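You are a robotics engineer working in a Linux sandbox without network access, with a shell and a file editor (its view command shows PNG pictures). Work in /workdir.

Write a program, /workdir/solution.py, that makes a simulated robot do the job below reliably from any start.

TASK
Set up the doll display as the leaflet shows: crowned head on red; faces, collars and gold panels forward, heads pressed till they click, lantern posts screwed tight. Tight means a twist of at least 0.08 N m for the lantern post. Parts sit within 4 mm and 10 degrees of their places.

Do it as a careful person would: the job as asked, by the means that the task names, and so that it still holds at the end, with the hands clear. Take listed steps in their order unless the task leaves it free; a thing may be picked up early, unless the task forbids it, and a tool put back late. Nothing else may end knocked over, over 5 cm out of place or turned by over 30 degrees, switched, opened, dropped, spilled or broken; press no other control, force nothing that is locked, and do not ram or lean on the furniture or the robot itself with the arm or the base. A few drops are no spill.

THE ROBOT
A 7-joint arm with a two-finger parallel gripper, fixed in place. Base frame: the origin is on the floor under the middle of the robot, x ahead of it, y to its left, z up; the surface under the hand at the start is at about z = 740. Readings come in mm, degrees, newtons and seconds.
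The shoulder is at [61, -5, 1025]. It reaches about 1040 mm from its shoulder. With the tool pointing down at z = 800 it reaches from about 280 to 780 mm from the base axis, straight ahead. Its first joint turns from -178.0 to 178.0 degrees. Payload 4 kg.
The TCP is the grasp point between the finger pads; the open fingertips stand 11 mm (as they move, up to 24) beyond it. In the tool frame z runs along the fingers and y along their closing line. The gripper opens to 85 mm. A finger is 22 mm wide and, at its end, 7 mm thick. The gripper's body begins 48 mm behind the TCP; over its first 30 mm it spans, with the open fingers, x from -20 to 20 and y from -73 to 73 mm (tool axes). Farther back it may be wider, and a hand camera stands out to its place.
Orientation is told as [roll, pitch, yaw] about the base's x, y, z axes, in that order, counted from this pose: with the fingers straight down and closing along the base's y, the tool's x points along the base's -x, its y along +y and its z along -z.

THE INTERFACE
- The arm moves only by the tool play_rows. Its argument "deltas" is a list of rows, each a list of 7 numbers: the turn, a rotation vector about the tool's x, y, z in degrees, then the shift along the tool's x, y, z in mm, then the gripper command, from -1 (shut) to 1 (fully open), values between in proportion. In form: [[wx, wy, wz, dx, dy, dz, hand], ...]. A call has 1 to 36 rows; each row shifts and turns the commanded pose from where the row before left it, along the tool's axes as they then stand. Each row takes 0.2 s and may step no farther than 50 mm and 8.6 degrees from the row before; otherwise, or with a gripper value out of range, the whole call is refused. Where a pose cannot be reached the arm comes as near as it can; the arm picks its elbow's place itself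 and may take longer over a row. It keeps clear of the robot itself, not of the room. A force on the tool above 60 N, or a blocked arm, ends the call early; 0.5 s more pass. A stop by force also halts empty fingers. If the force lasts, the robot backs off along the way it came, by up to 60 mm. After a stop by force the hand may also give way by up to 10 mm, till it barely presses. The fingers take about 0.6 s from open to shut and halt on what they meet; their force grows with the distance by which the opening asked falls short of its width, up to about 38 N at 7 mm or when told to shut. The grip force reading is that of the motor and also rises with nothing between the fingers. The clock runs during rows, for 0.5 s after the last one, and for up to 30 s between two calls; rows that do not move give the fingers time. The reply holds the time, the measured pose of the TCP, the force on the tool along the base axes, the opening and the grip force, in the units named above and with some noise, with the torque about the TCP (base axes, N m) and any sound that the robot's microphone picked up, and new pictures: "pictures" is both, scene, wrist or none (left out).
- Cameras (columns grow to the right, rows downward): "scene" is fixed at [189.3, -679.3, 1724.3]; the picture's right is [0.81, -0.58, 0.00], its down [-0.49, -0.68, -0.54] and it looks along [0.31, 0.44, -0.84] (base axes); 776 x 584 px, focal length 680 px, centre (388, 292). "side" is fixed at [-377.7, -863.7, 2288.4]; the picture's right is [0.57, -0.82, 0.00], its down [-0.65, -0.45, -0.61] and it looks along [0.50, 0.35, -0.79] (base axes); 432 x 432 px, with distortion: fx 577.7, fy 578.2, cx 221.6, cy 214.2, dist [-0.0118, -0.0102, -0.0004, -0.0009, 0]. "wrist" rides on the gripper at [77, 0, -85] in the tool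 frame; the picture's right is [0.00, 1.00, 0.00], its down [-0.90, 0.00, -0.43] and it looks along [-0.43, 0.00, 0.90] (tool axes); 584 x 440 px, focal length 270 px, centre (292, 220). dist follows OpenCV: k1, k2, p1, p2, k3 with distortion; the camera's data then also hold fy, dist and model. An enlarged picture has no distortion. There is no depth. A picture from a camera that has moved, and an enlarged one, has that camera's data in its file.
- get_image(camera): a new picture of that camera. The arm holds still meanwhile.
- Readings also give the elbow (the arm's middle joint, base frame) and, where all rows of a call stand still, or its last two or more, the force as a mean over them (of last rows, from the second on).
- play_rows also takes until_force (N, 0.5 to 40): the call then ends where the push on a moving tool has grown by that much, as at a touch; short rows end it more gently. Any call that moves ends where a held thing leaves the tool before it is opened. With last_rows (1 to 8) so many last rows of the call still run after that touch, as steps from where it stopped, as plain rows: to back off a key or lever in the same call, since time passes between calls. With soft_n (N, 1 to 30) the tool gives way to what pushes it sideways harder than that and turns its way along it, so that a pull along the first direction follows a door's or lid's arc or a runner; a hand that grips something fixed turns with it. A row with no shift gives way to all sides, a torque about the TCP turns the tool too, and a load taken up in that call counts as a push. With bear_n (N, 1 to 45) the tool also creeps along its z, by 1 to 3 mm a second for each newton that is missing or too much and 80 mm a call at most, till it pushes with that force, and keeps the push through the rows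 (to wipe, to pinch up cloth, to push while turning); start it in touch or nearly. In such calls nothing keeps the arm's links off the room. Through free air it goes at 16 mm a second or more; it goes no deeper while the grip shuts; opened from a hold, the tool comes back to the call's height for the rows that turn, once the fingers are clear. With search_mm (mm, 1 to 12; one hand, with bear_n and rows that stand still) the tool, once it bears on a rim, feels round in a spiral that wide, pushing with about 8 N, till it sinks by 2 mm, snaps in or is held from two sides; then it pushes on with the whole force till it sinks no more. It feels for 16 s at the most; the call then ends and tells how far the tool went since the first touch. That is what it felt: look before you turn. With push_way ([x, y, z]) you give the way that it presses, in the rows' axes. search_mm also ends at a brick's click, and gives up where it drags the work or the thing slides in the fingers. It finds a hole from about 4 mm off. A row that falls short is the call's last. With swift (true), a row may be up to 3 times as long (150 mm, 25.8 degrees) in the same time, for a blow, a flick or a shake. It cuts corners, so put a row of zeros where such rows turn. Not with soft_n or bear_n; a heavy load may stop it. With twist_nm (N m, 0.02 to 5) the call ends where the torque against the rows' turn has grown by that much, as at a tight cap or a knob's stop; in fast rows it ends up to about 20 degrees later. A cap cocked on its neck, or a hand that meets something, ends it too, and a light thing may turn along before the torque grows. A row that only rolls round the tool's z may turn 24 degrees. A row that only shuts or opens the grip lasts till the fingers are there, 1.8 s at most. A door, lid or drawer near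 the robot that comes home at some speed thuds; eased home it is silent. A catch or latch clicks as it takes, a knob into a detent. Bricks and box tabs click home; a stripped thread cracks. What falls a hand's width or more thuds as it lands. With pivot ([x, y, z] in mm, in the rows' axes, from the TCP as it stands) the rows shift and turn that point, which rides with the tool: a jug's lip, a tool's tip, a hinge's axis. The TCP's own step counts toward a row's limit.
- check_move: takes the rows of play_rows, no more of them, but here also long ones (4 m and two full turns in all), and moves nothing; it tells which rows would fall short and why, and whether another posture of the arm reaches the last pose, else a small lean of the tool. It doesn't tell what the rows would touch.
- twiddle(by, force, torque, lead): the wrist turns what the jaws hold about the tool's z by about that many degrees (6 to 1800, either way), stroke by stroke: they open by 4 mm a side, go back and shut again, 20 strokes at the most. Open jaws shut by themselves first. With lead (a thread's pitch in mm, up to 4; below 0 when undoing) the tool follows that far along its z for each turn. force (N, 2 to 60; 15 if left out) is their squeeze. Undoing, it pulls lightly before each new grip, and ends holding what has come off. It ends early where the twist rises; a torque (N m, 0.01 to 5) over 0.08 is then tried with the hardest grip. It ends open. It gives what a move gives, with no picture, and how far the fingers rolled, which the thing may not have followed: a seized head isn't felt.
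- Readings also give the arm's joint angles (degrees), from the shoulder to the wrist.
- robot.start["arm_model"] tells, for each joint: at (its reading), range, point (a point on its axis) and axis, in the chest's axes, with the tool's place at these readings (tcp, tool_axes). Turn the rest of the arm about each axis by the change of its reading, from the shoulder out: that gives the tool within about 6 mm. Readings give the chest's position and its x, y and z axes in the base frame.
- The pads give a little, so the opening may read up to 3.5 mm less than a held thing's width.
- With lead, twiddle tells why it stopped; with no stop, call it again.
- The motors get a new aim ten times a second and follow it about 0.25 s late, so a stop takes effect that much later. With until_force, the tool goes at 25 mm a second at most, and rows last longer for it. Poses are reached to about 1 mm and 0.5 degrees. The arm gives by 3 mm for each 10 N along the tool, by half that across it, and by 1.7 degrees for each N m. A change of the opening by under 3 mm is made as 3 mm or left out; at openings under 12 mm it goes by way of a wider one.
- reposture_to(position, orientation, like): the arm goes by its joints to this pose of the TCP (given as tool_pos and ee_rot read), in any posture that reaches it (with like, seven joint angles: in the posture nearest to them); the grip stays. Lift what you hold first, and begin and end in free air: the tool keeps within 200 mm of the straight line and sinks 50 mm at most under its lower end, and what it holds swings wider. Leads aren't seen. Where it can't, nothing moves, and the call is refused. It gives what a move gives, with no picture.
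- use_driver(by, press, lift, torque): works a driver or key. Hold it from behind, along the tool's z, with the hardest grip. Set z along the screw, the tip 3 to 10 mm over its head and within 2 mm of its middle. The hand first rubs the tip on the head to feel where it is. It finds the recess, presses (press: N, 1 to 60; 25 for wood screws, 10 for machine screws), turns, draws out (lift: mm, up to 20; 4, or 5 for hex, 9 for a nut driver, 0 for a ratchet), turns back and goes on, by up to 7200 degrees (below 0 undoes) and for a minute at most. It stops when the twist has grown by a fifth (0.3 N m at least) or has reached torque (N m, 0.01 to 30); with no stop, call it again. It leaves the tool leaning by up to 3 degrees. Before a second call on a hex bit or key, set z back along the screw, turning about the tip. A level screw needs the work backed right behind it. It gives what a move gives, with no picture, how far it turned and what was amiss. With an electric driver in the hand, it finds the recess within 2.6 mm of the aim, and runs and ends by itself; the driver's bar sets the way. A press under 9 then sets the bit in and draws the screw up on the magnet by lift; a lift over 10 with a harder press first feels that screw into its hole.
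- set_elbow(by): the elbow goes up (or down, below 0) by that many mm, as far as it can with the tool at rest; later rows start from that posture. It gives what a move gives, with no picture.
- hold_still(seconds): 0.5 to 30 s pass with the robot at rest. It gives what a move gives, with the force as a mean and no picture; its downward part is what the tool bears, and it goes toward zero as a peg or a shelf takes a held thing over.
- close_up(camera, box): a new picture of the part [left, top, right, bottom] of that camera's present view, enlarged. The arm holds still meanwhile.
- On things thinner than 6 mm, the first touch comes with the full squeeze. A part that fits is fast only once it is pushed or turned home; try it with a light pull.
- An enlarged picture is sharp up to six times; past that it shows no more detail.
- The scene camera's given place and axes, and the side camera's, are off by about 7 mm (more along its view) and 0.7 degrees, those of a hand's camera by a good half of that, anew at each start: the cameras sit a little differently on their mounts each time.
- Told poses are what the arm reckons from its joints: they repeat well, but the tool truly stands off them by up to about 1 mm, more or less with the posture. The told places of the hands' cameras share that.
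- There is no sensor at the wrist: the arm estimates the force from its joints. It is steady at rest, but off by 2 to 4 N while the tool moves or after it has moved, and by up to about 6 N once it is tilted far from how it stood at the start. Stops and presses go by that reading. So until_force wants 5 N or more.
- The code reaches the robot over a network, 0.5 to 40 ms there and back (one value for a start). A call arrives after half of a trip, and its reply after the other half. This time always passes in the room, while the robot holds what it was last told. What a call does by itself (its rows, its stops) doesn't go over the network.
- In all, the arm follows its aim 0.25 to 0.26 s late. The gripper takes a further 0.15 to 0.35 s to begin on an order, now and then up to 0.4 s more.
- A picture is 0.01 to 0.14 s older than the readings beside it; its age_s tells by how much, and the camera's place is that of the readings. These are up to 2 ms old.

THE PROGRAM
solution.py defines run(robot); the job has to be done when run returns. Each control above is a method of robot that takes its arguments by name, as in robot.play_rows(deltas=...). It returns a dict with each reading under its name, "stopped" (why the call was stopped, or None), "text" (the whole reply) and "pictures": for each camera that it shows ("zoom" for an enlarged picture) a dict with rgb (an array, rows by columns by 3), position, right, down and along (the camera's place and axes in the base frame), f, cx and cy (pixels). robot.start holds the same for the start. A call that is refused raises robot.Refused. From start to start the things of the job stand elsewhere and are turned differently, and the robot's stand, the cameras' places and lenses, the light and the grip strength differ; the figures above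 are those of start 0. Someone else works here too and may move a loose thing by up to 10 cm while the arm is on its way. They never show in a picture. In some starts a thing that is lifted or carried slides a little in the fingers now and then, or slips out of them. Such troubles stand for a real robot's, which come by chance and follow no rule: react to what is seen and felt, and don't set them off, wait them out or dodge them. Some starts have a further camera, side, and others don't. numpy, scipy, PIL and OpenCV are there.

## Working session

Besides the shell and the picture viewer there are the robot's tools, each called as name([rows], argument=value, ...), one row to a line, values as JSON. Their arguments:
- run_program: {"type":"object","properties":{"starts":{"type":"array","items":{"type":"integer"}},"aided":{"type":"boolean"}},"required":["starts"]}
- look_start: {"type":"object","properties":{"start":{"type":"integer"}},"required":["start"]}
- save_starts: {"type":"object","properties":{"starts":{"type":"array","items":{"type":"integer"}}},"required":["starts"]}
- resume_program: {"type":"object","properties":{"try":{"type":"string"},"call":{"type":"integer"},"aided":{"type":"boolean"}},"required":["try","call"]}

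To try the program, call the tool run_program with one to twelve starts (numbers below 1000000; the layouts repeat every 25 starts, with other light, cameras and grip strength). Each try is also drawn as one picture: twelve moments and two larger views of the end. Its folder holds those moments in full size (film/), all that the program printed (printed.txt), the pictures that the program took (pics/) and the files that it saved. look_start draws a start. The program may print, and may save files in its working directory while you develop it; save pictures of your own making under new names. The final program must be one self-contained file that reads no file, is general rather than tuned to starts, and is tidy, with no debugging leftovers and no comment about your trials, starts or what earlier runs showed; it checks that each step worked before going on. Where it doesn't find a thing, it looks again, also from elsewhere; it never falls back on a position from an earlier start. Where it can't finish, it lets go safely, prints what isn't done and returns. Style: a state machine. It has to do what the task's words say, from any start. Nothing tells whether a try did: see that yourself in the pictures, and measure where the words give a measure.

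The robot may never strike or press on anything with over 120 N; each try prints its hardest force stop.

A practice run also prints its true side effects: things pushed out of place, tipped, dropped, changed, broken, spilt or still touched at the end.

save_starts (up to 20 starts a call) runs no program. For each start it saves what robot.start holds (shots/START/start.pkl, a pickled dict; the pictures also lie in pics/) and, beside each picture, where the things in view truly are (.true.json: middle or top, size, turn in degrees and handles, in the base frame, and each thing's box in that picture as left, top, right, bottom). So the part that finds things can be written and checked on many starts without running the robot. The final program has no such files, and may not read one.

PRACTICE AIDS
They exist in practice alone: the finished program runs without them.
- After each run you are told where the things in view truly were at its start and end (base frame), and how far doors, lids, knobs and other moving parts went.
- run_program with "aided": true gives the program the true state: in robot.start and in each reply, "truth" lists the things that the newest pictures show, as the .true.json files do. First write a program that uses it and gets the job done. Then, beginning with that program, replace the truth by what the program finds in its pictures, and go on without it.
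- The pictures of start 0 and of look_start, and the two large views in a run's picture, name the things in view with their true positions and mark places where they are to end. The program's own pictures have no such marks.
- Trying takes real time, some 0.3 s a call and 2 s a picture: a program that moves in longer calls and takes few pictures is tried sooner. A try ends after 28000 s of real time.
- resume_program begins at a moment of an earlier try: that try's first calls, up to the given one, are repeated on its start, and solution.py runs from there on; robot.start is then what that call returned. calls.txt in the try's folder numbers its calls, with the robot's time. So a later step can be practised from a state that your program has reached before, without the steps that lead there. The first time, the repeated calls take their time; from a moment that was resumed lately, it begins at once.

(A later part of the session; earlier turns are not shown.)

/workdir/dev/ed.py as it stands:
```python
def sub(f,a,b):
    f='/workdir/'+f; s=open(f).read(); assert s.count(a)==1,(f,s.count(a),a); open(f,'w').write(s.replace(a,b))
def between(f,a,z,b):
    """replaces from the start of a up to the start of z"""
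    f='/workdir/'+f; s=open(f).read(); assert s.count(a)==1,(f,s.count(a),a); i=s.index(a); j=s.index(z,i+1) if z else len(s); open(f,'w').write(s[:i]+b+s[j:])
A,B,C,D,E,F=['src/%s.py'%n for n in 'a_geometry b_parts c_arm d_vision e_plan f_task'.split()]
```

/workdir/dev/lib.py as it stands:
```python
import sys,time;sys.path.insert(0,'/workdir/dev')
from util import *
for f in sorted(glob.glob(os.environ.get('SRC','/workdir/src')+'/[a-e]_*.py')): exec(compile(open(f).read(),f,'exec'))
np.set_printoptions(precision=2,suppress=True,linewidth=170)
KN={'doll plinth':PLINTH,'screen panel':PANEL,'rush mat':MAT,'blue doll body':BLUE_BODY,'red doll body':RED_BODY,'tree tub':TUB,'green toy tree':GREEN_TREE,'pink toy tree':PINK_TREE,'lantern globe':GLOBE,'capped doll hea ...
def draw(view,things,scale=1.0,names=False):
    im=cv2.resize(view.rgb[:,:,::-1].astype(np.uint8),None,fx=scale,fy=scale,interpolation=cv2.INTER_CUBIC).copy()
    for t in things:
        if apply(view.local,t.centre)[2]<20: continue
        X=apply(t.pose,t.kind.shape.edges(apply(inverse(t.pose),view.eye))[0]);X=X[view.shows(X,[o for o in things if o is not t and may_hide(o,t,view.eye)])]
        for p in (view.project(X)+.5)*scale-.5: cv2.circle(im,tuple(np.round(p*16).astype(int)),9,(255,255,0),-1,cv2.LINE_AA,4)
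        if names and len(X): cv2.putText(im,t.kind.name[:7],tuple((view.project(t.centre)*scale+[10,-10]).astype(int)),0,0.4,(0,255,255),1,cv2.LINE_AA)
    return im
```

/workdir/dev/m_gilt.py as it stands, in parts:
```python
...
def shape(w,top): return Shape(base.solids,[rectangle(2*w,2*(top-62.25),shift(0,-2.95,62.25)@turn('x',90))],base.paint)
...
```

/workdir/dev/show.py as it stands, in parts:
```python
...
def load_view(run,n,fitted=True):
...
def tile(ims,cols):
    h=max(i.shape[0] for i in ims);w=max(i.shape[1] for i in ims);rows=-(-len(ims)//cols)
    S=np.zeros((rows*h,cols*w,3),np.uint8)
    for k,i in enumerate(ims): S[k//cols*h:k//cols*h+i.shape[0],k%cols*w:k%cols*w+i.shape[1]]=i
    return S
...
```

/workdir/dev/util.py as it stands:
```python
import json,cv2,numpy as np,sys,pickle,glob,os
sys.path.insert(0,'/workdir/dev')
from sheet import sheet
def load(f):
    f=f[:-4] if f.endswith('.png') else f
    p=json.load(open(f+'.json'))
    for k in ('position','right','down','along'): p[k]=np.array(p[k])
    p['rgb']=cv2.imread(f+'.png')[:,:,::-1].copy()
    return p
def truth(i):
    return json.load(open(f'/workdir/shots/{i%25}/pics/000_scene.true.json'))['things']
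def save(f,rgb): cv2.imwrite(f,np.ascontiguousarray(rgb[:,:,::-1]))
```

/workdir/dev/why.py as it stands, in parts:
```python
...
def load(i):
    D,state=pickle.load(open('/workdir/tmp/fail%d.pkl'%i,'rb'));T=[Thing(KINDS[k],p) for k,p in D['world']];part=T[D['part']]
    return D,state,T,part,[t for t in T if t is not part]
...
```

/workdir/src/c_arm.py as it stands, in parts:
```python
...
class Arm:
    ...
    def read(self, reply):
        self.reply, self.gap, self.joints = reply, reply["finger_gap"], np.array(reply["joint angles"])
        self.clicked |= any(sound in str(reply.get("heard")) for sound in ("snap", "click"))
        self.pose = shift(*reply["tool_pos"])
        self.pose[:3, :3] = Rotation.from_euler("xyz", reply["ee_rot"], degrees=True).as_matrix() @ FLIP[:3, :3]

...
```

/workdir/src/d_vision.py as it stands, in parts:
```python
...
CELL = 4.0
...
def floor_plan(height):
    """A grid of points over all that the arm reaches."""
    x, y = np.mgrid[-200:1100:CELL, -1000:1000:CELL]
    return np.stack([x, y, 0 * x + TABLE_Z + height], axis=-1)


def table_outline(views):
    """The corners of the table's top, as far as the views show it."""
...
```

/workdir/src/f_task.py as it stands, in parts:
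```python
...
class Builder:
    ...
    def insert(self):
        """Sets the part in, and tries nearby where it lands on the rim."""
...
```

View /workdir/runs/030_start108/film.png

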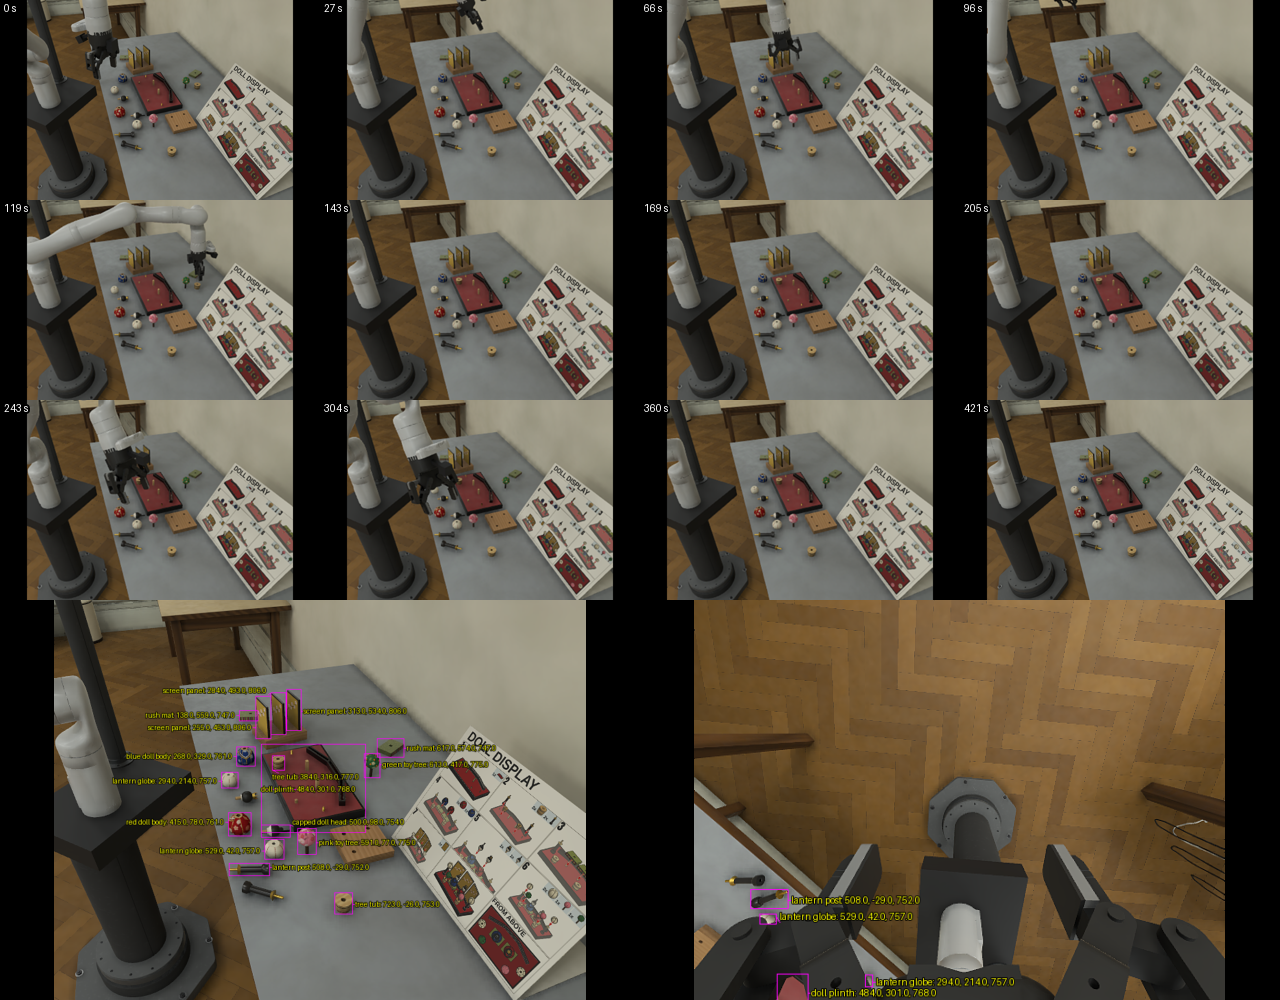

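```bash
cd /workdir && cat src/d_vision.py
```

```text
# ---------------------------------------------------------------------------- seeing
# A colour is told against the table's: log brightness, log red over green, log green over blue.

COLOUR_AXES = np.array([[1 / 3, 1, 0], [1 / 3, -1, 1], [1 / 3, 0, -1]], np.float32)
COLOURS = {                                    # mean and spread
    "table": ((-0.05, 0.0, 0.01), (0.2, 0.035, 0.04)),
    "white": ((0.25, 0.06, 0.11), (0.22, 0.045, 0.055)),
    "black": ((-1.3, 0.03, 0.04), (0.42, 0.1, 0.08)),
    "wood": ((-0.1, 0.24, 0.36), (0.3, 0.09, 0.09)),
    "gold": ((-0.2, 0.22, 0.6), (0.45, 0.1, 0.22)),
    "gilt": ((-0.25, 0.2, 0.8), (0.3, 0.07, 0.13)),
    "felt": ((-0.74, 0.98, 0.0), (0.25, 0.17, 0.06)),
    "rush": ((-0.32, -0.03, 0.45), (0.22, 0.04, 0.08)),
    "red": ((-0.8, 1.1, 0.12), (0.45, 0.45, 0.15)),
    "blue": ((-0.7, -0.28, -0.45), (0.4, 0.17, 0.2)),
    "green": ((-0.7, -0.42, 0.5), (0.32, 0.2, 0.14)),
    "pink": ((0.0, 0.46, -0.05), (0.27, 0.13, 0.06)),
    "bark": ((-1.0, 0.22, 0.15), (0.35, 0.1, 0.1)),
}
MATERIALS = list(COLOURS)
FAIR = 0.3                                     # the least quality of a fit that confirms a thing
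GOOD = 0.42                                    # the least with which a thing is newly found
SURE = 0.62                                    # the least with which no other pose needs to be tried
CELL = 4.0
RANDOM = np.random.default_rng(0)


def likeness(colours, material):
    """From 0 to 1, how well colours (three planes) go with a material."""
    distance = sum(((plane - mean) / spread) ** 2 for plane, mean, spread in zip(colours, *COLOURS[material]))
    return 1 / (1 + (distance / 6) ** 2)


class View:
    """A picture of the hand camera, with the pose of the tool and the opening of the fingers."""

    def __init__(self, picture, tool, gap, mount):
        self.rgb = cv2.GaussianBlur(picture["rgb"].astype(np.float32), (0, 0), 0.7)
        self.focal, self.centre = picture["f"], np.array([picture["cx"], picture["cy"]]) - 0.5
        self.tool, self.grains = tool, {}
        self.set_mount(mount)
        boxes = hand_boxes(gap)[:4]
        boxes[0, 0, 1], boxes[2, 0, 2], boxes[3, 1, 2] = gap / 2 - 1.4, -50, -48
        self.fingers = [Box(high - low, "black", shift(*(low + high)[:2] / 2 * [1, side], low[2]))
                        for low, high in boxes for side in (-1, 1)]
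        self.inside = np.pad(np.ones(np.subtract(self.rgb.shape[:2], 6), bool), 3).ravel()
        self.open = self.inside & ~self.covered([apply(tool @ box.pose, box.corners) for box in self.fingers])

    def set_mount(self, mount):
        self.pose = self.tool @ mount
        self.local, self.eye = inverse(self.pose), self.pose[:3, 3]

    def project(self, points, local=None):
        seen = apply(self.local if local is None else local, points)
        return self.centre + self.focal * seen[..., :2] / np.maximum(seen[..., 2:], 1)

    def scale(self, point):
        """Pixels for each mm at a point."""
        return self.focal / np.linalg.norm(point - self.eye)

    def covered(self, clouds):
        """The pixels within the hulls of these clouds of points."""
        mask = np.zeros(self.rgb.shape[:2], np.uint8)
        for cloud in clouds:
            cv2.fillConvexPoly(mask, cv2.convexHull(self.project(cloud).clip(-9000, 9000).astype(np.int32)), 1)
        return mask.ravel() > 0

    def cells(self, points, poses=np.eye(4)):
        """The pixels, counted row by row, of points at one pose or at many; on the border if they are outside."""
        frames = (self.local @ poses)[..., :3, :].astype(np.float32)
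        seen = frames.reshape(-1, 4) @ np.c_[points, np.ones(len(points))].T.astype(np.float32)
        x, y, z = np.moveaxis(seen.reshape(frames.shape[:-1] + (len(points),)), -2, 0)
        scale, (rows, columns) = np.float32(self.focal) / np.maximum(z, 1), self.rgb.shape[:2]
        u, v = (self.centre + 0.5).astype(np.float32)
        return (y * scale + v).clip(0, rows - 1).astype(np.int32) * columns + (x * scale + u).clip(0, columns - 1).astype(np.int32)

    def shows(self, points, things):
        """Which points are in the picture and hidden neither by the fingers nor by these things."""
        shown = self.inside[self.cells(points)]
        for solids, pose in [(self.fingers, self.tool)] + [(thing.kind.shape.solids, thing.pose) for thing in things]:
            local = inverse(pose)
            shown[shown] = ~hidden(solids, apply(local, points[shown]), apply(local, self.eye))
        return shown

    def table_tone(self, things=()):
        """The colour of the table in this picture, if enough of it shows."""
        x, y = np.mgrid[-900:900:7.0, -900:900:7.0].reshape(2, -1)
        near = (np.hypot(x, y) > 250) & (np.hypot(x, y) < 900)
        cells = self.cells(np.c_[x + SHOULDER[0], y, 0 * x + TABLE_Z][near])
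        bare = self.open & ~self.covered([apply(thing.pose, thing.kind.shape.hull) for thing in things])
        tones = self.rgb.reshape(-1, 3)[cells[bare[cells]]]
        grey = (np.ptp(np.log(tones + 8), axis=1) < 0.35) & (tones.mean(axis=1) > 50)
        return np.median(tones[grey], axis=0) if grey.sum() > max(40, 0.15 * len(tones)) else None

    def set_tone(self, tone):
        """Given the table's colour, rates each pixel, in per cent, as each material."""
        self.tone = tone
        self.colours = np.log((self.rgb / tone.astype(np.float32) + 0.06) / 1.06) @ COLOUR_AXES
        planes = self.colours.reshape(-1, 3).T.copy()
        self.ratings = np.array([100 * likeness(planes, material) for material in MATERIALS]).astype(np.int8)
        self.ratings[1:] -= self.ratings[0] // 2

    def grain(self, blur):
        """For each pixel, the direction across the edges near it (as a doubled angle) and how clear it is."""
        blur = 2.0 ** round(np.log2(np.clip(blur, 1, 16)))
        if blur not in self.grains:
            levels = cv2.GaussianBlur(self.colours * np.float32([1, 0.7, 0.7]), (0, 0), 0.5 * blur)
            dy, dx = (blur * np.gradient(levels, axis=k) for k in (0, 1))
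            xx, yy, xy = (cv2.GaussianBlur(np.einsum("ijk,ijk->ij", a, b), (0, 0), 0.7 * blur).ravel()
                          for a, b in ((dx, dx), (dy, dy), (dx, dy)))
            self.grains[blur] = self.inside * (xx - yy + 2j * xy) / (xx + yy + 0.06 ** 2)
        return self.grains[blur]

    def normals(self, points, tangents):
        along = unit(self.project(points + 0.1 * tangents) - self.project(points))
        return np.c_[-along[:, 1], along[:, 0]]

    def find_edges(self, points, tangents, reach):
        """Looks across the edges of a model for those of the picture, up to so many pixels away.
        Gives which were found, their pixels and their normals."""
        pixels, normals = self.project(points), self.normals(points, tangents)
        offsets = np.arange(-np.ceil(reach) - 1.5, np.ceil(reach) + 1.6, 0.5)
        profiles = 0
        for side in (-1.5, 0, 1.5):
            grid = (pixels + side * normals[:, ::-1] * [1, -1])[:, None] + offsets[:, None] * normals[:, None]
            profiles += cv2.remap(self.rgb, *np.moveaxis(grid, -1, 0).astype(np.float32), cv2.INTER_CUBIC) / 3
        slopes = np.linalg.norm(profiles[:, 2:] - profiles[:, :-2], axis=-1)
        left, middle, right, offsets = slopes[:, :-2], slopes[:, 1:-1], slopes[:, 2:], offsets[2:-2]
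        merit = (middle >= left) * (middle > right) * (middle > 4) * middle * np.exp(-(offsets / reach) ** 2)
        best = np.arange(len(points)), merit.argmax(axis=1)
        curvature = np.minimum(left - 2 * middle + right, -1e-6)[best]
        offset = offsets[best[1]] + 0.25 * (left - right)[best] / curvature
        return (merit[best] > 0) & (abs(offset) < reach), pixels + offset[:, None] * normals, normals


class Patches:
    """Spots of known colour on a thing and on what it holds, in its frame."""

    def __init__(self, thing, riders, count, view=None, others=()):
        """There are about so many of them. Given a view, only those that show in it are kept."""
        spacing = 2.0 ** np.clip(np.round(np.log2(2.2 * thing.kind.shape.radius / np.sqrt(count))), 0, 4)
        rows, materials = [], []
        for member, place in [(thing, np.eye(4))] + [(rider, rider.place) for rider in riders]:
            points, normals, areas, names = member.kind.shape.surface(spacing)
            rows.append(np.c_[apply(place, points), normals @ place[:3, :3].T, areas])
            materials += list(names)
        rows, keep = np.vstack(rows), np.array(materials) != "any"
        keep &= RANDOM.random(len(rows)) < count / len(rows)
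        if view is not None:
            points = apply(thing.pose, rows[:, :3])
            facing = np.sum(rows[:, 3:6] @ thing.pose[:3, :3].T * unit(view.eye - points), axis=1)
            keep &= facing > 0.2
            total = rows[keep, 6] @ facing[keep]
            keep[keep] = view.shows(points[keep], [thing, *riders, *others])
            self.share = rows[keep, 6] @ facing[keep] / (total + 1e-6)
        self.points, self.normals, self.areas = (rows[keep, k].astype(np.float32) for k in (np.s_[:3], np.s_[3:6], 6))
        self.materials = np.array([MATERIALS.index(name) for name in np.array(materials)[keep]], int)
        self.sighted, self.plain = view is not None, thing.kind.plain

    def agreement(self, poses, view):
        """For each pose, the sum of how well the colours agree, and the sum of the weights."""
        eyes = np.einsum("nji,nj->ni", poses[:, :3, :3], view.eye - poses[:, :3, 3]).astype(np.float32)
        facing = (eyes @ self.normals.T - np.sum(self.points * self.normals, axis=1)) / np.linalg.norm(eyes, axis=1)[:, None]
        cells = view.cells(self.points, poses)
        weights = np.maximum(facing - 0.15, 0) * (view.inside if self.sighted else view.open)[cells]
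        return np.array([weights * view.ratings[self.materials, cells] @ self.areas / 100 / self.plain, weights @ self.areas])


class Sight:
    """What a view should show of a thing near its present pose."""

    def __init__(self, thing, view, things):
        others = [other for other in things if other is not thing and may_hide(other, thing, view.eye)]
        riders = riders_of(thing, things) if thing.kind is RACK else []
        self.view, self.patches = view, Patches(thing, riders, 1500, view, others)
        lines = []
        for member in [thing] + riders:
            points, tangents = member.kind.shape.edges(apply(inverse(member.pose), view.eye))
            shown = view.shows(apply(member.pose, points), [other for other in [thing] + others if other is not member])
            place = inverse(thing.pose) @ member.pose
            lines.append((apply(place, points[shown]), tangents[shown] @ place[:3, :3].T))
        self.points, self.tangents = (np.vstack(column) for column in zip(*lines))
        self.scale, self.turned = view.scale(thing.centre), self.tangents @ thing.pose[:3, :3].T
        self.across = (view.normals(apply(thing.pose, self.points), self.turned) @ [1, -1j]) ** 2
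        self.extent = len(np.unique(view.project(apply(thing.pose, self.points)) // (2.5 * self.scale), axis=0))
        self.weight = self.patches.agreement(thing.pose[None], view)[1] + 1e-6

    def merit(self, poses, blur):
        """For each pose, how well the colours and how well the edges (blurred by so many mm) agree.
        A pose in which less of the thing shows gains nothing by that."""
        agreed, weight = self.patches.agreement(poses, self.view)
        step = len(self.points) // 250 + 1
        edges = np.real(self.view.grain(blur * self.scale)[self.view.cells(self.points[::step], poses)] * self.across[::step])
        return np.array([(agreed + 0.4 * (self.weight - weight)) / self.weight, edges.mean(axis=1)])

    def match(self, pose, reach):
        """The model's points that have an edge in the picture, with its pixels and normals."""
        found, pixels, normals = self.view.find_edges(apply(pose, self.points), self.turned, reach)
        return self.points[found], pixels[found], normals[found]

    def snugness(self, pose):
        """How much of the model's edges lies right on edges of the picture."""
        points, pixels, normals = self.match(pose, max(2.0, 0.4 * self.scale))
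        misses = np.sum((pixels - self.view.project(apply(pose, points))) * normals, axis=1) / max(0.5, 0.12 * self.scale)
        return np.sum(1 / (1 + misses ** 2)) / len(self.points) * np.sqrt(self.extent)


def riders_of(thing, things):
    return [other for other in things if other.holder is thing]


def may_hide(other, thing, eye):
    a, b = other.centre - eye, thing.centre - eye
    widths = [np.degrees(np.arcsin(min(1, t.kind.shape.radius / np.linalg.norm(ray)))) for t, ray in ((other, a), (thing, b))]
    return angle_between(a, b) < sum(widths) or max(widths) == 90


def by_sight(thing, views):
    """The views, with those first that show a thing whole and large."""
    def worth(view):
        return np.mean(view.open[view.cells(thing.kind.shape.hull, thing.pose)]) ** 2 * view.scale(thing.centre)

    return sorted(views, key=worth, reverse=True)


def sights(thing, views, things, most):
    seen = [Sight(thing, view, things) for view in by_sight(thing, views)[:most + 1]]
    seen = [sight for sight in seen if sight.patches.share > (0.02 if thing.kind is PLINTH else 0.15) and len(sight.points) > 12]
    return sorted(seen, key=lambda sight: -sight.patches.share * sight.scale)[:most]


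def fit(thing, views, things, spread, frame=None, most=3):
    """Moves a thing to where its model agrees best with the views, and tells how well, from 0 to 1.
    spread tells how far off it may be along and about the axes of the frame."""
    frame = free_frame(thing) if frame is None else frame
    spread, rest = np.array(spread) + 1e-4, inverse(frame) @ thing.pose
    radius = thing.kind.shape.radius

    def at(steps):
        return frame @ motion(steps) @ rest

    step, scatter, extents = np.zeros(6), np.diag(spread ** 2), []
    for stage in range(3):
        seen = sights(thing, views, things, most)
        if not seen:
            return 0.0
        extents.append(np.mean([sight.extent for sight in seen]))
        weights = np.array([sight.patches.share for sight in seen])
        weights /= weights.sum()
        blur = max(0.3, 0.4 * max(*spread[:3], np.radians(max(spread[3:])) * radius / 2) / 4 ** stage)
        for _ in range(5 * (stage < 2)):
            steps = step + RANDOM.normal(size=(90, 6)) @ np.linalg.cholesky(scatter).T
            merit = sum(w * sight.merit(at(steps), blur).sum(axis=0) for w, sight in zip(weights, seen))
            best = steps[np.argsort(0.01 * np.sum((steps / spread) ** 2, axis=1) - merit)[:12]]
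            step, scatter = best.mean(axis=0), 0.3 * scatter + 0.9 * np.cov(best.T)
        thing.pose = at(step)
    for reach in (1.0, 0.7, 0.5, 0.4):
        information, pull = np.diag(spread ** -2), -step / spread ** 2
        poses = at(step + np.vstack([np.zeros(6), 0.01 * np.eye(6)]))
        for sight in seen:
            span = reach * max(3.5, 1.5 * sight.scale)
            points, pixels, normals = sight.match(poses[0], span)
            misses = np.array([np.sum((pixels - sight.view.project(apply(pose, points))) * normals, axis=1) for pose in poses])
            slopes = (misses[0] - misses[1:]) / 0.01
            trust = 1 / (1 + (3 * misses[0] / span) ** 2) ** 2 / span ** 2
            information += slopes * trust @ slopes.T
            pull += slopes * trust @ misses[0]
        step = step + np.linalg.solve(information, pull)
    thing.pose = at(step)
    merit = sum(w * sight.merit(thing.pose[None], 0.4)[:, 0] for w, sight in zip(weights, seen))
    return np.sqrt(np.prod(np.maximum(merit, 0)) * min(1, extents[-1] / extents[0]))


def best_fit(thing, views, things, spreads, frame=None):
    """Fits a thing with each of these spreads, and keeps the first result unless a later one is clearly better."""
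    start, quality, pose = thing.pose, 0.0, thing.pose
    for spread in spreads:
        thing.pose = start
        trial = fit(thing, views, things, spread, frame)
        if trial > 1.08 * quality:
            quality, pose = trial, thing.pose
    thing.pose = pose
    return quality


def fit_held(part, view, things, grip):
    """Fits a part that is in the fingers, where it may have slid or swung."""
    def frame():
        return shift(*apply(part.pose, (0, 0, grip.height)) - view.tool[:3, 3]) @ view.tool

    start, pivot, results = part.pose, frame(), [(0.0, 0.0, part.pose)]
    for sunk, swung in ((0, 0), (0, 12), (0, -12), (5, 0), (10, 0), (5, 25), (5, -25), (16, 0)):
        part.pose = raised(pivot @ turn("y", swung) @ inverse(pivot) @ start, -sunk)
        if sunk or swung:
            fit(part, [view], things, (3, 0.7, 3, 2, 7, 2), frame())
        quality = fit(part, [view], things, (1.5, 0.7, 1.5, 2, 3, 2), frame())
        for sight in sights(part, [view], things, 1):
            results.append((sight.snugness(part.pose) * quality * (1 if sunk or swung else 1.25), quality, part.pose))
    _, quality, part.pose = max(results, key=lambda result: result[0])
    return quality


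def spin(thing, views, things, step=5):
    """Turns a thing about its own axis to where its colours agree best."""
    poses = np.array([thing.pose @ turn("z", angle) for angle in range(0, 360, step)])
    patches = Patches(thing, riders_of(thing, things), 6000)
    agreed, weight = sum(patches.agreement(poses, view) for view in views)
    thing.pose = poses[np.argmax(agreed / (weight + 1e-6))]


def pinpoint(part, view, things):
    """Fits a part that rests near its present pose, but may be turned anyhow about its own axis."""
    end_on = part.kind in HEADS and angle_between(view.eye - part.centre, part.pose[:3, 2]) < 45
    for _ in range(2 if part.kind.period == 360 and part.kind is not PANEL else 0):
        if not end_on:
            spin(part, [view], things)
        fit(part, [view], things, leeway(part, 1.5, 5))
    return fit(part, [view], things, leeway(part, 1, 3))


def is_crowned(head, view, things):
    """Whether a head wears the crown; None if its top does not show."""
    patches, gold = Patches(Thing(CROWNED_HEAD, head.pose), [], 6000, view, things), MATERIALS.index("gold")
    ratings = view.ratings[gold, view.cells(patches.points[patches.materials == gold], head.pose)]
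    return ratings.mean() > 33 if len(ratings) > 15 else None


def is_gone(thing, view, things):
    """Whether a view shows that a thing is no longer in its place."""
    return any(sight.patches.share > 0.4 and sight.scale > 0.55 and sight.merit(thing.pose[None], 2.0).sum() < 0.35
               for sight in sights(thing, [view], things, 1))


def free_frame(thing):
    """An upright frame at the point about which a thing turns; its x runs along the axis of one that lies."""
    pivot = apply(thing.pose, (0, 0, thing.kind.grips[-1].height)) if thing.kind.grips else thing.centre
    return shift(*pivot) @ turn("z", heading(thing.pose[:3, 2 if 30 < lean(thing.pose) < 150 else 0]))


def leeway(thing, shift_by, turn_by):
    """The spread for fitting a thing that rests on something."""
    if 30 < lean(thing.pose) < 150:
        rolls = thing.kind.period == 360 and thing.kind is not PANEL
        return shift_by, shift_by, 0.5, 2 * turn_by * rolls, 1.0 + 0.5 * turn_by * rolls, turn_by
    return shift_by, shift_by, 0, 0, 0, turn_by * (thing.kind.period > 0)


def ground(points, things):
    """The height of the flat top that lies under each point."""
    heights = np.full(np.shape(points)[:-1], TABLE_Z)
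    for thing in things:
        if thing.kind in (PLINTH, BLOCK):
            above = (np.abs(apply(inverse(thing.pose), points)[..., :2]) < thing.kind.shape.bounds[1, :2]).all(axis=-1)
            heights = np.where(above, thing.pose[2, 3] + (20 if thing.kind is BLOCK else 0), heights)
    return heights


def recognise(thing, views, things, rests, reach):
    """Fits a thing that is near its present place, in any of these ways of resting and turned anyhow."""
    kind, (x, y, _) = thing.kind, apply(thing.pose, thing.kind.patch)
    patches, best_views = Patches(thing, riders_of(thing, things), 300), by_sight(thing, views)[:3]
    rests = np.array([shift(*-apply(rest, kind.patch)[:2]) @ rest for rest in rests])
    count, height = 3000, ground(thing.centre, [other for other in things if other is not thing])
    steps, ways = np.tile([x, y, height, 0, 0, 0], (count, 1)), RANDOM.integers(len(rests), size=count)
    spread = np.array([reach, reach, 0, 0, 0, 360])
    for stage in range(3):
        steps = steps + RANDOM.normal(size=(count, 6)) * spread
        poses = motion(steps) @ rests[ways]
        agreed, weight = sum(patches.agreement(poses, view) for view in best_views)
        merit = agreed / (weight + 0.1 * weight.max() + 1e-6)
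        order, count = np.argsort(-merit)[:150], 1500
        steps, ways = np.repeat(steps[order], 10, axis=0), np.repeat(ways[order], 10)
        spread = np.array([reach / 4, reach / 4, 0, 0, 0, 16]) / (1 + stage)
    tried, results = [], [(0.0, thing.pose)]
    for k in order[merit[order] > max(0.25, 0.85 * merit.max())]:
        if len(tried) < 4 and all(mismatch(kind, poses[k], pose)[1] > 40 for pose in tried):
            thing.pose = poses[k]
            tried.append(poses[k])
            results.append((fit(thing, views, things, leeway(thing, 2 + kind.shape.radius / 16, 10)), thing.pose))
    quality, thing.pose = max(results, key=lambda result: result[0])
    return quality


def floor_plan(height):
    """A grid of points over all that the arm reaches."""
    x, y = np.mgrid[-200:1100:CELL, -1000:1000:CELL]
    return np.stack([x, y, 0 * x + TABLE_Z + height], axis=-1)


def table_outline(views):
    """The corners of the table's top, as far as the views show it."""
    grid, sums = floor_plan(0), 0
    for view in views:
        cells = view.cells(grid.reshape(-1, 3)).reshape(grid.shape[:2])
        sums += view.open[cells] * (view.ratings[0, cells] - 50.0)
    labels, _ = ndimage.label(ndimage.binary_opening(sums > 25, iterations=4))
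    largest = np.bincount(labels[labels > 0], minlength=2).argmax()
    return cv2.convexHull(grid[labels == largest, :2].astype(np.float32))


def inset(table, point):
    """How far a point lies within the table's outline."""
    return cv2.pointPolygonTest(table, (float(point[0]), float(point[1])), True)


def explained(view, things):
    """For each pixel, from 0 to 1, how surely it shows the table or one of these things."""
    clouds = [apply(thing.pose, thing.kind.shape.hull) for thing in things if thing.kind is not PLINTH]
    known = view.ratings[0] / 100
    for pose in [thing.pose for thing in things if thing.kind is PLINTH]:
        felt = view.covered([apply(pose, rectangle(302, 162, np.eye(4))[0])])
        known = np.where(felt, view.ratings[MATERIALS.index("felt")] / 70, known + view.covered([apply(pose, PLINTH.shape.hull)]))
        clouds += [apply(pose, solid.surface(8.0)[0][:, :3]) for solid in PLINTH.shape.solids[1:]]
    return np.clip(known + view.covered(clouds), 0, 1)


def spots(kind, views, things, table):
    """Places where a patch of a kind's colour stands apart and is none of the known things, the best first."""
    grid = floor_plan(0)
    grid[..., 2] = ground(grid, things) + apply(kind.rests[0], kind.patch)[2] + 5
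    sums = np.zeros((3, grid.size // 3))
    for view in views:
        cells = view.cells(grid.reshape(-1, 3))
        shown = view.open[cells]
        cells = cells[shown]
        known = explained(view, things)[cells]
        patch = np.maximum(view.ratings[MATERIALS.index(kind.colour), cells] / 100, 0) * (1 - known)
        sums[:, shown] += [patch, known, np.ones(len(known))]
    patch, known = (sums[:2] / np.maximum(sums[2], 1)).reshape(2, *grid.shape[:2])
    top = cv2.fillConvexPoly(np.zeros(patch.shape), ((table[:, 0] - grid[0, 0, :2]) / CELL)[:, ::-1].astype(np.int32), 1)
    patch, known = patch * top, np.maximum(known, 1 - top)
    span = int(min(kind.shape.radius + 20, 130) / CELL)
    response = ndimage.gaussian_filter(patch, kind.patch_radius / CELL / 2) * (0.05 + ndimage.uniform_filter(known, 2 * span) ** 2)
    peaks = (response == ndimage.maximum_filter(response, span)) & (response > 0.01)
    return grid[peaks][np.argsort(-response[peaks])]


def overlap(thing, things):
    """The share of a thing's surface that lies within other things."""
    points = apply(thing.pose, thing.kind.shape.surface(4.0)[0][::3])
    points = (points + thing.centre) / 2
    return np.mean(np.any([solid.contains(apply(inverse(other.pose), points))
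                           for other in things for solid in other.kind.shape.solids] + [points[:, 2] < TABLE_Z], axis=0))


def discover(lost, views, things, table, usual=True):
    """Looks for those of the things whose places are unknown, and places the ones that it finds."""
    options = []
    for kind, thing in {thing.kind: thing for thing in lost}.items():
        for spot in spots(kind, views, present(things), table)[:sum(other.kind is kind for other in lost) + 4]:
            for rests, odds in zip(kind.rest_groups, (1,) if usual else (1, 0.9)):
                thing.place = shift(*spot[:2] - apply(rests[0], kind.patch)[:2], TABLE_Z) @ rests[0]
                quality = recognise(thing, views, present(things), rests, 5 + kind.patch_radius / 3)
                options.append((odds * quality, kind, thing.place))
                thing.place = None
    for quality, kind, pose in sorted(options, key=lambda option: -option[0]):
        thing = next((thing for thing in lost if thing.kind is kind and not thing.known), None)
        if thing and quality > GOOD and overlap(Thing(kind, pose), present(things)) < 0.2:
            thing.place = pose


def present(things):
    return [thing for thing in things if thing.known]


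def calibrate(plinth, views, least):
    """The camera's true mount on the hand and the plinth's pose, from at least so many views of the plinth."""
    matches = []
    for view in views:
        seen = Thing(PLINTH, plinth.pose)
        if fit(seen, [view], [], (5, 5, 5, 0.4, 0.4, 1)) > FAIR:
            sight = Sight(seen, view, [])
            if sight.patches.share > 0.35:
                matches.append((view, *sight.match(seen.pose, 1.5)))
    if len(matches) < least:
        raise Trouble("the plinth did not show well enough to calibrate the camera")

    def model(x):
        return CAMERA @ motion(x[:6]), nudged(plinth.pose, [*x[6:8], 0, 0, 0, x[8]])

    def misses(x):
        mount, pose = model(x)
        rows = [np.sum((pixels - view.project(points, inverse(view.tool @ mount) @ pose)) * normals, axis=1)
                for view, points, pixels, normals in matches]
        return np.concatenate(rows + [x / [1, 1, 1, 0.1, 0.1, 0.1, 9, 9, 9]])

    x = least_squares(misses, np.zeros(9), loss="soft_l1").x
    return model(x)


class Camera:
    """The camera on the hand."""

    def __init__(self, arm):
        self.arm, self.mount, self.tone = arm, CAMERA, np.full(3, 128.0)

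    def wide(self, things):
        view = View(self.arm.picture(), self.arm.pose, self.arm.gap, self.mount)
        tone = view.table_tone(things)
        self.tone = self.tone if tone is None else tone
        view.set_tone(self.tone)
        return view

    def zoom(self, wide, thing):
        """An enlarged view of a thing, from where the wide one was taken."""
        pixels, size = wide.project(apply(thing.pose, thing.kind.shape.hull)), np.array(wide.rgb.shape[1::-1])
        extent = size * np.clip(np.max((np.ptp(pixels, axis=0) + 16 * wide.scale(thing.centre)) / size), 1 / 6, 1)
        corner = np.clip((pixels.min(axis=0) + pixels.max(axis=0) - extent) / 2, 0, size - extent)
        left, top, right, bottom = box = np.r_[corner, corner + extent].astype(int).tolist()
        view = View(self.arm.picture(box), self.arm.pose, self.arm.gap, self.mount)
        view.set_tone(wide.tone * view.rgb.mean() / wide.rgb[top:bottom, left:right].mean())
        return view
```

```bash
cd /workdir && cat dev/show.py; ls runs/030_start108/v | head -40; cat > dev/t_tab.py <<'EOF'
import sys,pickle,glob,os
sys.path.insert(0,'/workdir/dev')
exec(''.join(open('/workdir/src/'+f).read() for f in sorted(os.listdir('/workdir/src')) if f.endswith('.py')))
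run=sys.argv[1]
w,table=pickle.load(open(f'runs/{run}/v/end.pkl','rb'))
print(table[:,0].tolist())
EOF
python dev/t_tab.py 030_start108
```

```text
"""show.py RUN cols scale n1 n2 ... : views with the model drawn over them (fitted poses where recorded)"""
from lib import *
KINDS={k.name:k for k in list(globals().values()) if isinstance(k,Kind)}
class FakeArm:
    def __init__(s,pose): s.pose=pose
def load_view(run,n,fitted=True):
    D=pickle.load(open('/workdir/runs/%s/v/%04d.pkl'%(run,n),'rb'));p=D['pic']
    v=View(dict(rgb=cv2.imdecode(p['jpg'],1),f=p['f'],cx=p['cx'],cy=p['cy']),D['pose'],D['gap'],D['mount']);v.set_tone(D['tone']);v.id=n;v.gap=D['gap']
    T=[Thing(KINDS[k],place) for k,place,h in D['world']];arm=FakeArm(D['pose'])
    for t,(k,place,h) in zip(T,D['world']): t.holder=None if h is None else arm if h=='arm' else T[h]
    v.fitted=[]
    f='/workdir/runs/%s/v/fits.pkl'%run
    if fitted and os.path.exists(f):
        for i,name,before,after in pickle.load(open(f,'rb')):
            if i==n:
                c=[t for t in T if t.known and t.kind.name==name]
                if c:
                    t=min(c,key=lambda t:np.linalg.norm(t.pose[:3,3]-before[:3,3]));t.pose=after;v.fitted.append(t)
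    return v,T
def tile(ims,cols):
    h=max(i.shape[0] for i in ims);w=max(i.shape[1] for i in ims);rows=-(-len(ims)//cols)
    S=np.zeros((rows*h,cols*w,3),np.uint8)
    for k,i in enumerate(ims): S[k//cols*h:k//cols*h+i.shape[0],k%cols*w:k%cols*w+i.shape[1]]=i
    return S
if __name__=='__main__':
    cols,scale=int(sys.argv[2]),float(sys.argv[3]);ims=[];run=sys.argv[1]
    for a in sys.argv[4:]:
        if '_start' in a: run=a;continue
        raw=a.endswith('r');n=int(a.rstrip('r'))
        v,T=load_view(run,n);im=draw(v,[] if raw else present(T),scale)
        cv2.putText(im,run[4:]+' '+str(n),(5,16),0,0.55,(0,255,255),1,cv2.LINE_AA);ims.append(im)
    cv2.imwrite('/tmp/s.png',tile(ims,cols))
0006.pkl
0008.pkl
0010.pkl
0012.pkl
0014.pkl
0016.pkl
0018.pkl
0020.pkl
0022.pkl
0024.pkl
0026.pkl
0028.pkl
0030.pkl
0032.pkl
0034.pkl
0037.pkl
0039.pkl
0041.pkl
0043.pkl
0045.pkl
0047.pkl
0049.pkl
0051.pkl
0053.pkl
0055.pkl
0057.pkl
0059.pkl
0061.pkl
0062.pkl
0068.pkl
0069.pkl
0075.pkl
0076.pkl
0080.pkl
0082.pkl
0084.pkl
0086.pkl
0088.pkl
0090.pkl
0092.pkl
[[964.0, 388.0], [904.0, 488.0], [780.0, 616.0], [552.0, 844.0], [520.0, 872.0], [344.0, 992.0], [336.0, 996.0], [312.0, 996.0], [84.0, 948.0], [-64.0, 800.0], [-184.0, 676.0], [-200.0, 656.0], [-200.0, 628.0], [-176.0, 600.0], [-112.0, 532.0], [152.0, 264.0], [460.0, -44.0], [464.0, -44.0], [472.0, -40.0], [516.0, -12.0], [912.0, 316.0], [936.0, 340.0], [960.0, 380.0]]
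```

```bash
cd /workdir && python dev/show.py 030_start108 4 0.55 6r 8r 10r 12r 14r 16r 18r 20r 22r 24r 26r 28r
```

```text
(no output)
```

View /tmp/s.png

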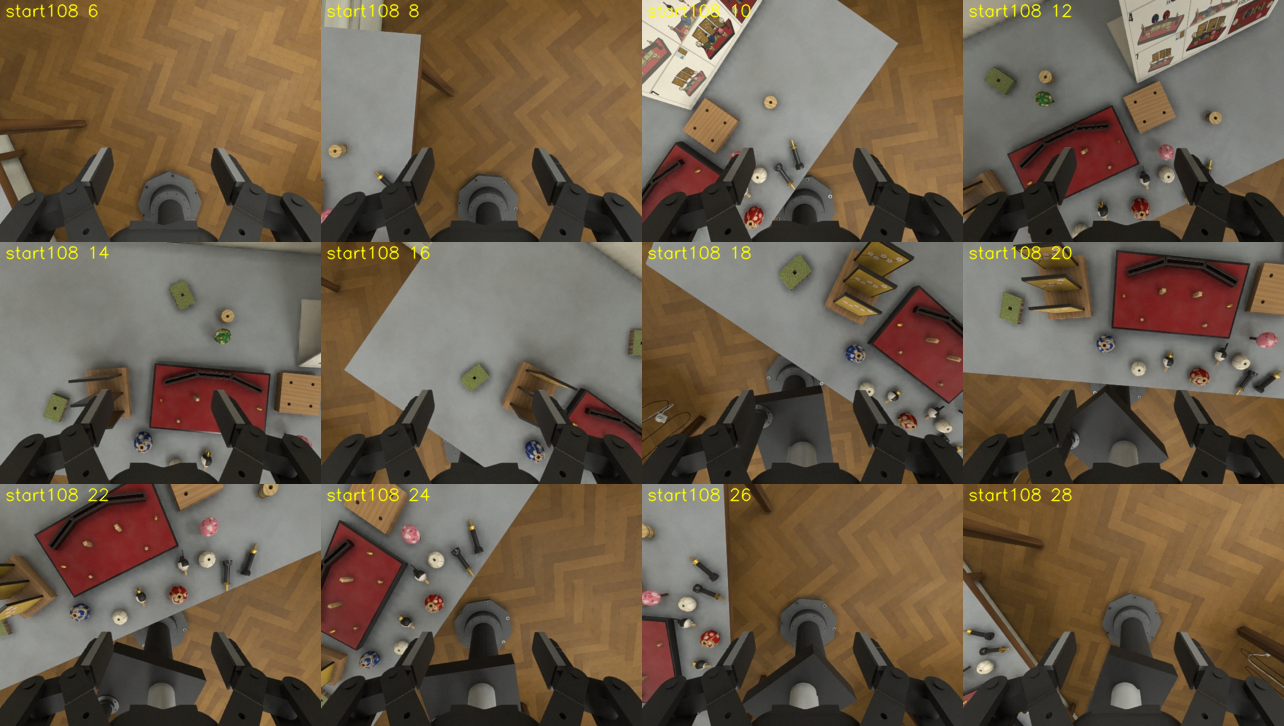

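```bash
cd /workdir && cat dev/lib.py | head -40; cat > /tmp/e.py <<'EOF'
import sys; sys.path.insert(0,'dev')
from ed import *
sub(D,'''    labels, _ = ndimage.label(ndimage.binary_opening(sums > 25, iterations=4))
    largest = np.bincount(labels[labels > 0], minlength=2).argmax()
    return cv2.convexHull(grid[labels == largest, :2].astype(np.float32))
''','''    bare = ndimage.binary_opening(sums > 25, iterations=4)
    labels = bare * ndimage.label(ndimage.distance_transform_edt(~bare) < 90 / CELL)[0]
    largest = np.bincount(labels[bare], minlength=2).argmax()
    return cv2.convexHull(grid[labels == largest, :2].astype(np.float32))
''')
sub(D,'"""The corners of the table\'s top, as far as the views show it."""','"""The corners of the table\'s top, as far as the views show it; the things on it may part it into several bare pieces."""')
EOF
python /tmp/e.py; cat > dev/t_tab.py <<'EOF'
from show import *
import glob
ims=[]
for d in sorted(glob.glob('/workdir/runs/030_*')+glob.glob('/workdir/runs/028_*')):
    run=os.path.basename(d)
    ns=sorted(int(f[:4]) for f in os.listdir(d+'/v') if f[0]=='0')[:12]
    V=[load_view(run,n,False)[0] for n in ns]
    w,old=pickle.load(open(d+'/v/end.pkl','rb'))
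    new=table_outline(V)
    grid, sums = floor_plan(0), 0
    for view in V:
        cells = view.cells(grid.reshape(-1, 3)).reshape(grid.shape[:2])
        sums += view.open[cells] * (view.ratings[0, cells] - 50.0)
    im=cv2.cvtColor(((sums>25)*120+ndimage.binary_opening(sums>25,iterations=4)*100).astype(np.uint8),cv2.COLOR_GRAY2BGR)
    for t,c in ((old,(0,0,255)),(new,(0,255,0))):
        cv2.polylines(im,[((t[:,0]-grid[0,0,:2])/CELL)[:,::-1].astype(np.int32)],True,c,2 if c[2] else 1)
    cv2.putText(im,run,(5,16),0,0.6,(0,255,255),1,cv2.LINE_AA)
    print(run,round(cv2.contourArea(old)/1e6,2),round(cv2.contourArea(new)/1e6,2))
    ims.append(cv2.resize(im,None,fx=.6,fy=.6,interpolation=cv2.INTER_AREA))
cv2.imwrite('/tmp/s.png',tile(ims,5))
EOF
cd dev && python t_tab.py
```

```text
import sys,time;sys.path.insert(0,'/workdir/dev')
from util import *
for f in sorted(glob.glob(os.environ.get('SRC','/workdir/src')+'/[a-e]_*.py')): exec(compile(open(f).read(),f,'exec'))
np.set_printoptions(precision=2,suppress=True,linewidth=170)
KN={'doll plinth':PLINTH,'screen panel':PANEL,'rush mat':MAT,'blue doll body':BLUE_BODY,'red doll body':RED_BODY,'tree tub':TUB,'green toy tree':GREEN_TREE,'pink toy tree':PINK_TREE,'lantern globe':GLOBE,'capped doll head':CAPPED_HEAD,'lantern post':POST}
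def draw(view,things,scale=1.0,names=False):
    im=cv2.resize(view.rgb[:,:,::-1].astype(np.uint8),None,fx=scale,fy=scale,interpolation=cv2.INTER_CUBIC).copy()
    for t in things:
        if apply(view.local,t.centre)[2]<20: continue
        X=apply(t.pose,t.kind.shape.edges(apply(inverse(t.pose),view.eye))[0]);X=X[view.shows(X,[o for o in things if o is not t and may_hide(o,t,view.eye)])]
        for p in (view.project(X)+.5)*scale-.5: cv2.circle(im,tuple(np.round(p*16).astype(int)),9,(255,255,0),-1,cv2.LINE_AA,4)
        if names and len(X): cv2.putText(im,t.kind.name[:7],tuple((view.project(t.centre)*scale+[10,-10]).astype(int)),0,0.4,(0,255,255),1,cv2.LINE_AA)
    return im
028_start32 0.9 0.9
028_start34 0.91 0.91
028_start36 0.9 0.9
028_start45 0.89 1.0
028_start46 0.89 0.89
028_start47 0.86 0.97
028_start49 0.85 0.85
028_start65 0.95 0.95
030_start100 0.95 0.95
030_start101 0.94 0.94
030_start102 0.93 0.93
030_start103 0.92 1.0
030_start104 0.9 0.9
030_start105 0.93 0.93
030_start106 0.89 0.89
030_start108 0.67 0.99
030_start110 0.94 0.94
030_start112 0.91 0.91
030_start113 0.9 0.9
030_start114 0.91 0.91
```

View /tmp/s.png

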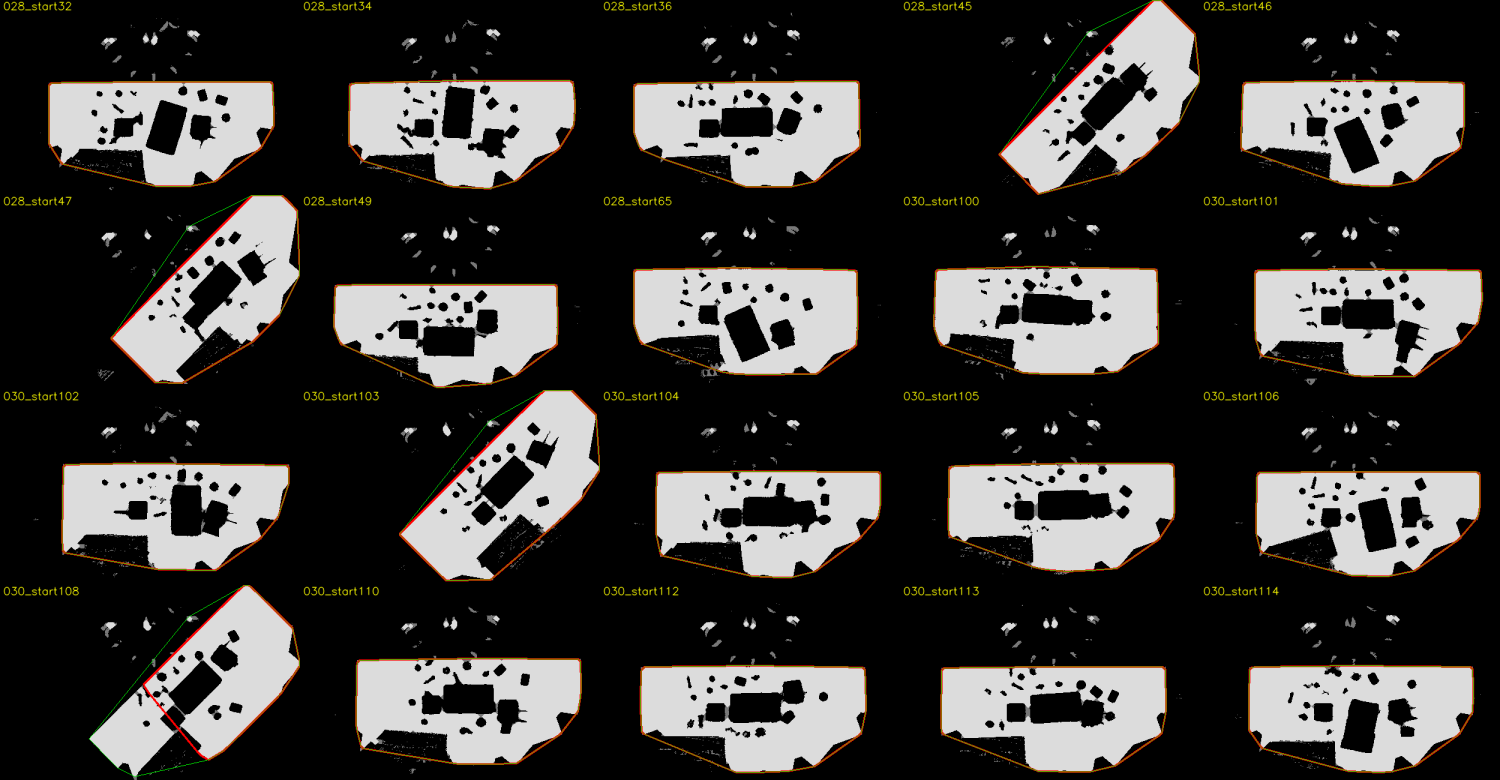

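```bash
cd /workdir && cat > /tmp/e.py <<'EOF'
import sys; sys.path.insert(0,'dev')
from ed import *
sub(D,'''    bare = ndimage.binary_opening(sums > 25, iterations=4)
    labels = bare * ndimage.label(ndimage.distance_transform_edt(~bare) < 90 / CELL)[0]
    largest = np.bincount(labels[bare], minlength=2).argmax()
    return cv2.convexHull(grid[labels == largest, :2].astype(np.float32))
''','''    labels, _ = ndimage.label(ndimage.binary_opening(sums > 25, iterations=4))
    large = np.bincount(labels[labels > 0], minlength=1) > (120 / CELL) ** 2
    return cv2.convexHull(grid[large[labels], :2].astype(np.float32))
''')
EOF
python /tmp/e.py; cd dev; python t_tab.py | awk '$2!=$3'; cd ..; grep -n "== screw\|!!" runs/030_start100/log.txt | head; for s in 100 101 102 103 104 105 106 110 112 113 114; do echo $s $(grep -m1 lost runs/030_start$s/log.txt | cut -c1-100) $(tail -1 runs/030_start$s/log.txt); done
```

```text
030_start108 0.67 0.91
84: 114   171 == screw lantern post
130: 212   335 == screw lantern post
148: 252   429   !! Trouble('the hand was stopped as it turned') 
159: 261   438 == screw lantern post
100 34 71 lost [] cpu 23.7 mount [ 1.5 -2.4 -1.1 0.3 0.3 -0.4] 580 920 end real 1060 cpu 67
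101 34 66 lost [] cpu 21.6 mount [ 3. 4.4 2.6 -0.3 -0.6 0.2] 521 809 end real 947 cpu 58
102 34 68 lost [] cpu 21.4 mount [-4.6 -0.6 8. 0.2 0.3 -0.1] 557 867 end real 1018 cpu 63
103 34 75 lost [] cpu 22.7 mount [-1.5 2.4 -4.3 0.2 0. 0. ] 500 812 end real 939 cpu 58
104 35 66 lost [] cpu 20.4 mount [ 1.2 -2.8 1.4 -0.1 0.2 -0.1] 542 823 end real 987 cpu 60
105 36 74 lost [] cpu 23.2 mount [ 3.4 2.6 1.3 -0.1 0.4 0.3] 528 818 end real 967 cpu 62
106 35 69 lost [] cpu 20.9 mount [ 4.2 1.6 -3.6 0.3 -0.1 -0.1] 597 932 end real 1045 cpu 59
110 35 71 lost [] cpu 21.4 mount [-0.9 -2.8 -2.1 -0.3 0.5 0.2] 560 897 end real 1016 cpu 65
112 35 74 lost [] cpu 20.3 mount [ 1.5 -3.3 1.8 -0.1 -0.5 0.4] 590 928 end real 1080 cpu 66
113 34 68 lost [] cpu 22.8 mount [ 3.8 -1.7 -4.6 -0.3 -0.1 0.1] 523 834 end real 1003 cpu 59
114 36 67 lost [] cpu 19.4 mount [ 1.1 -2.9 4.4 0.2 0.2 -0.1] 596 942 end real 1070 cpu 60
```

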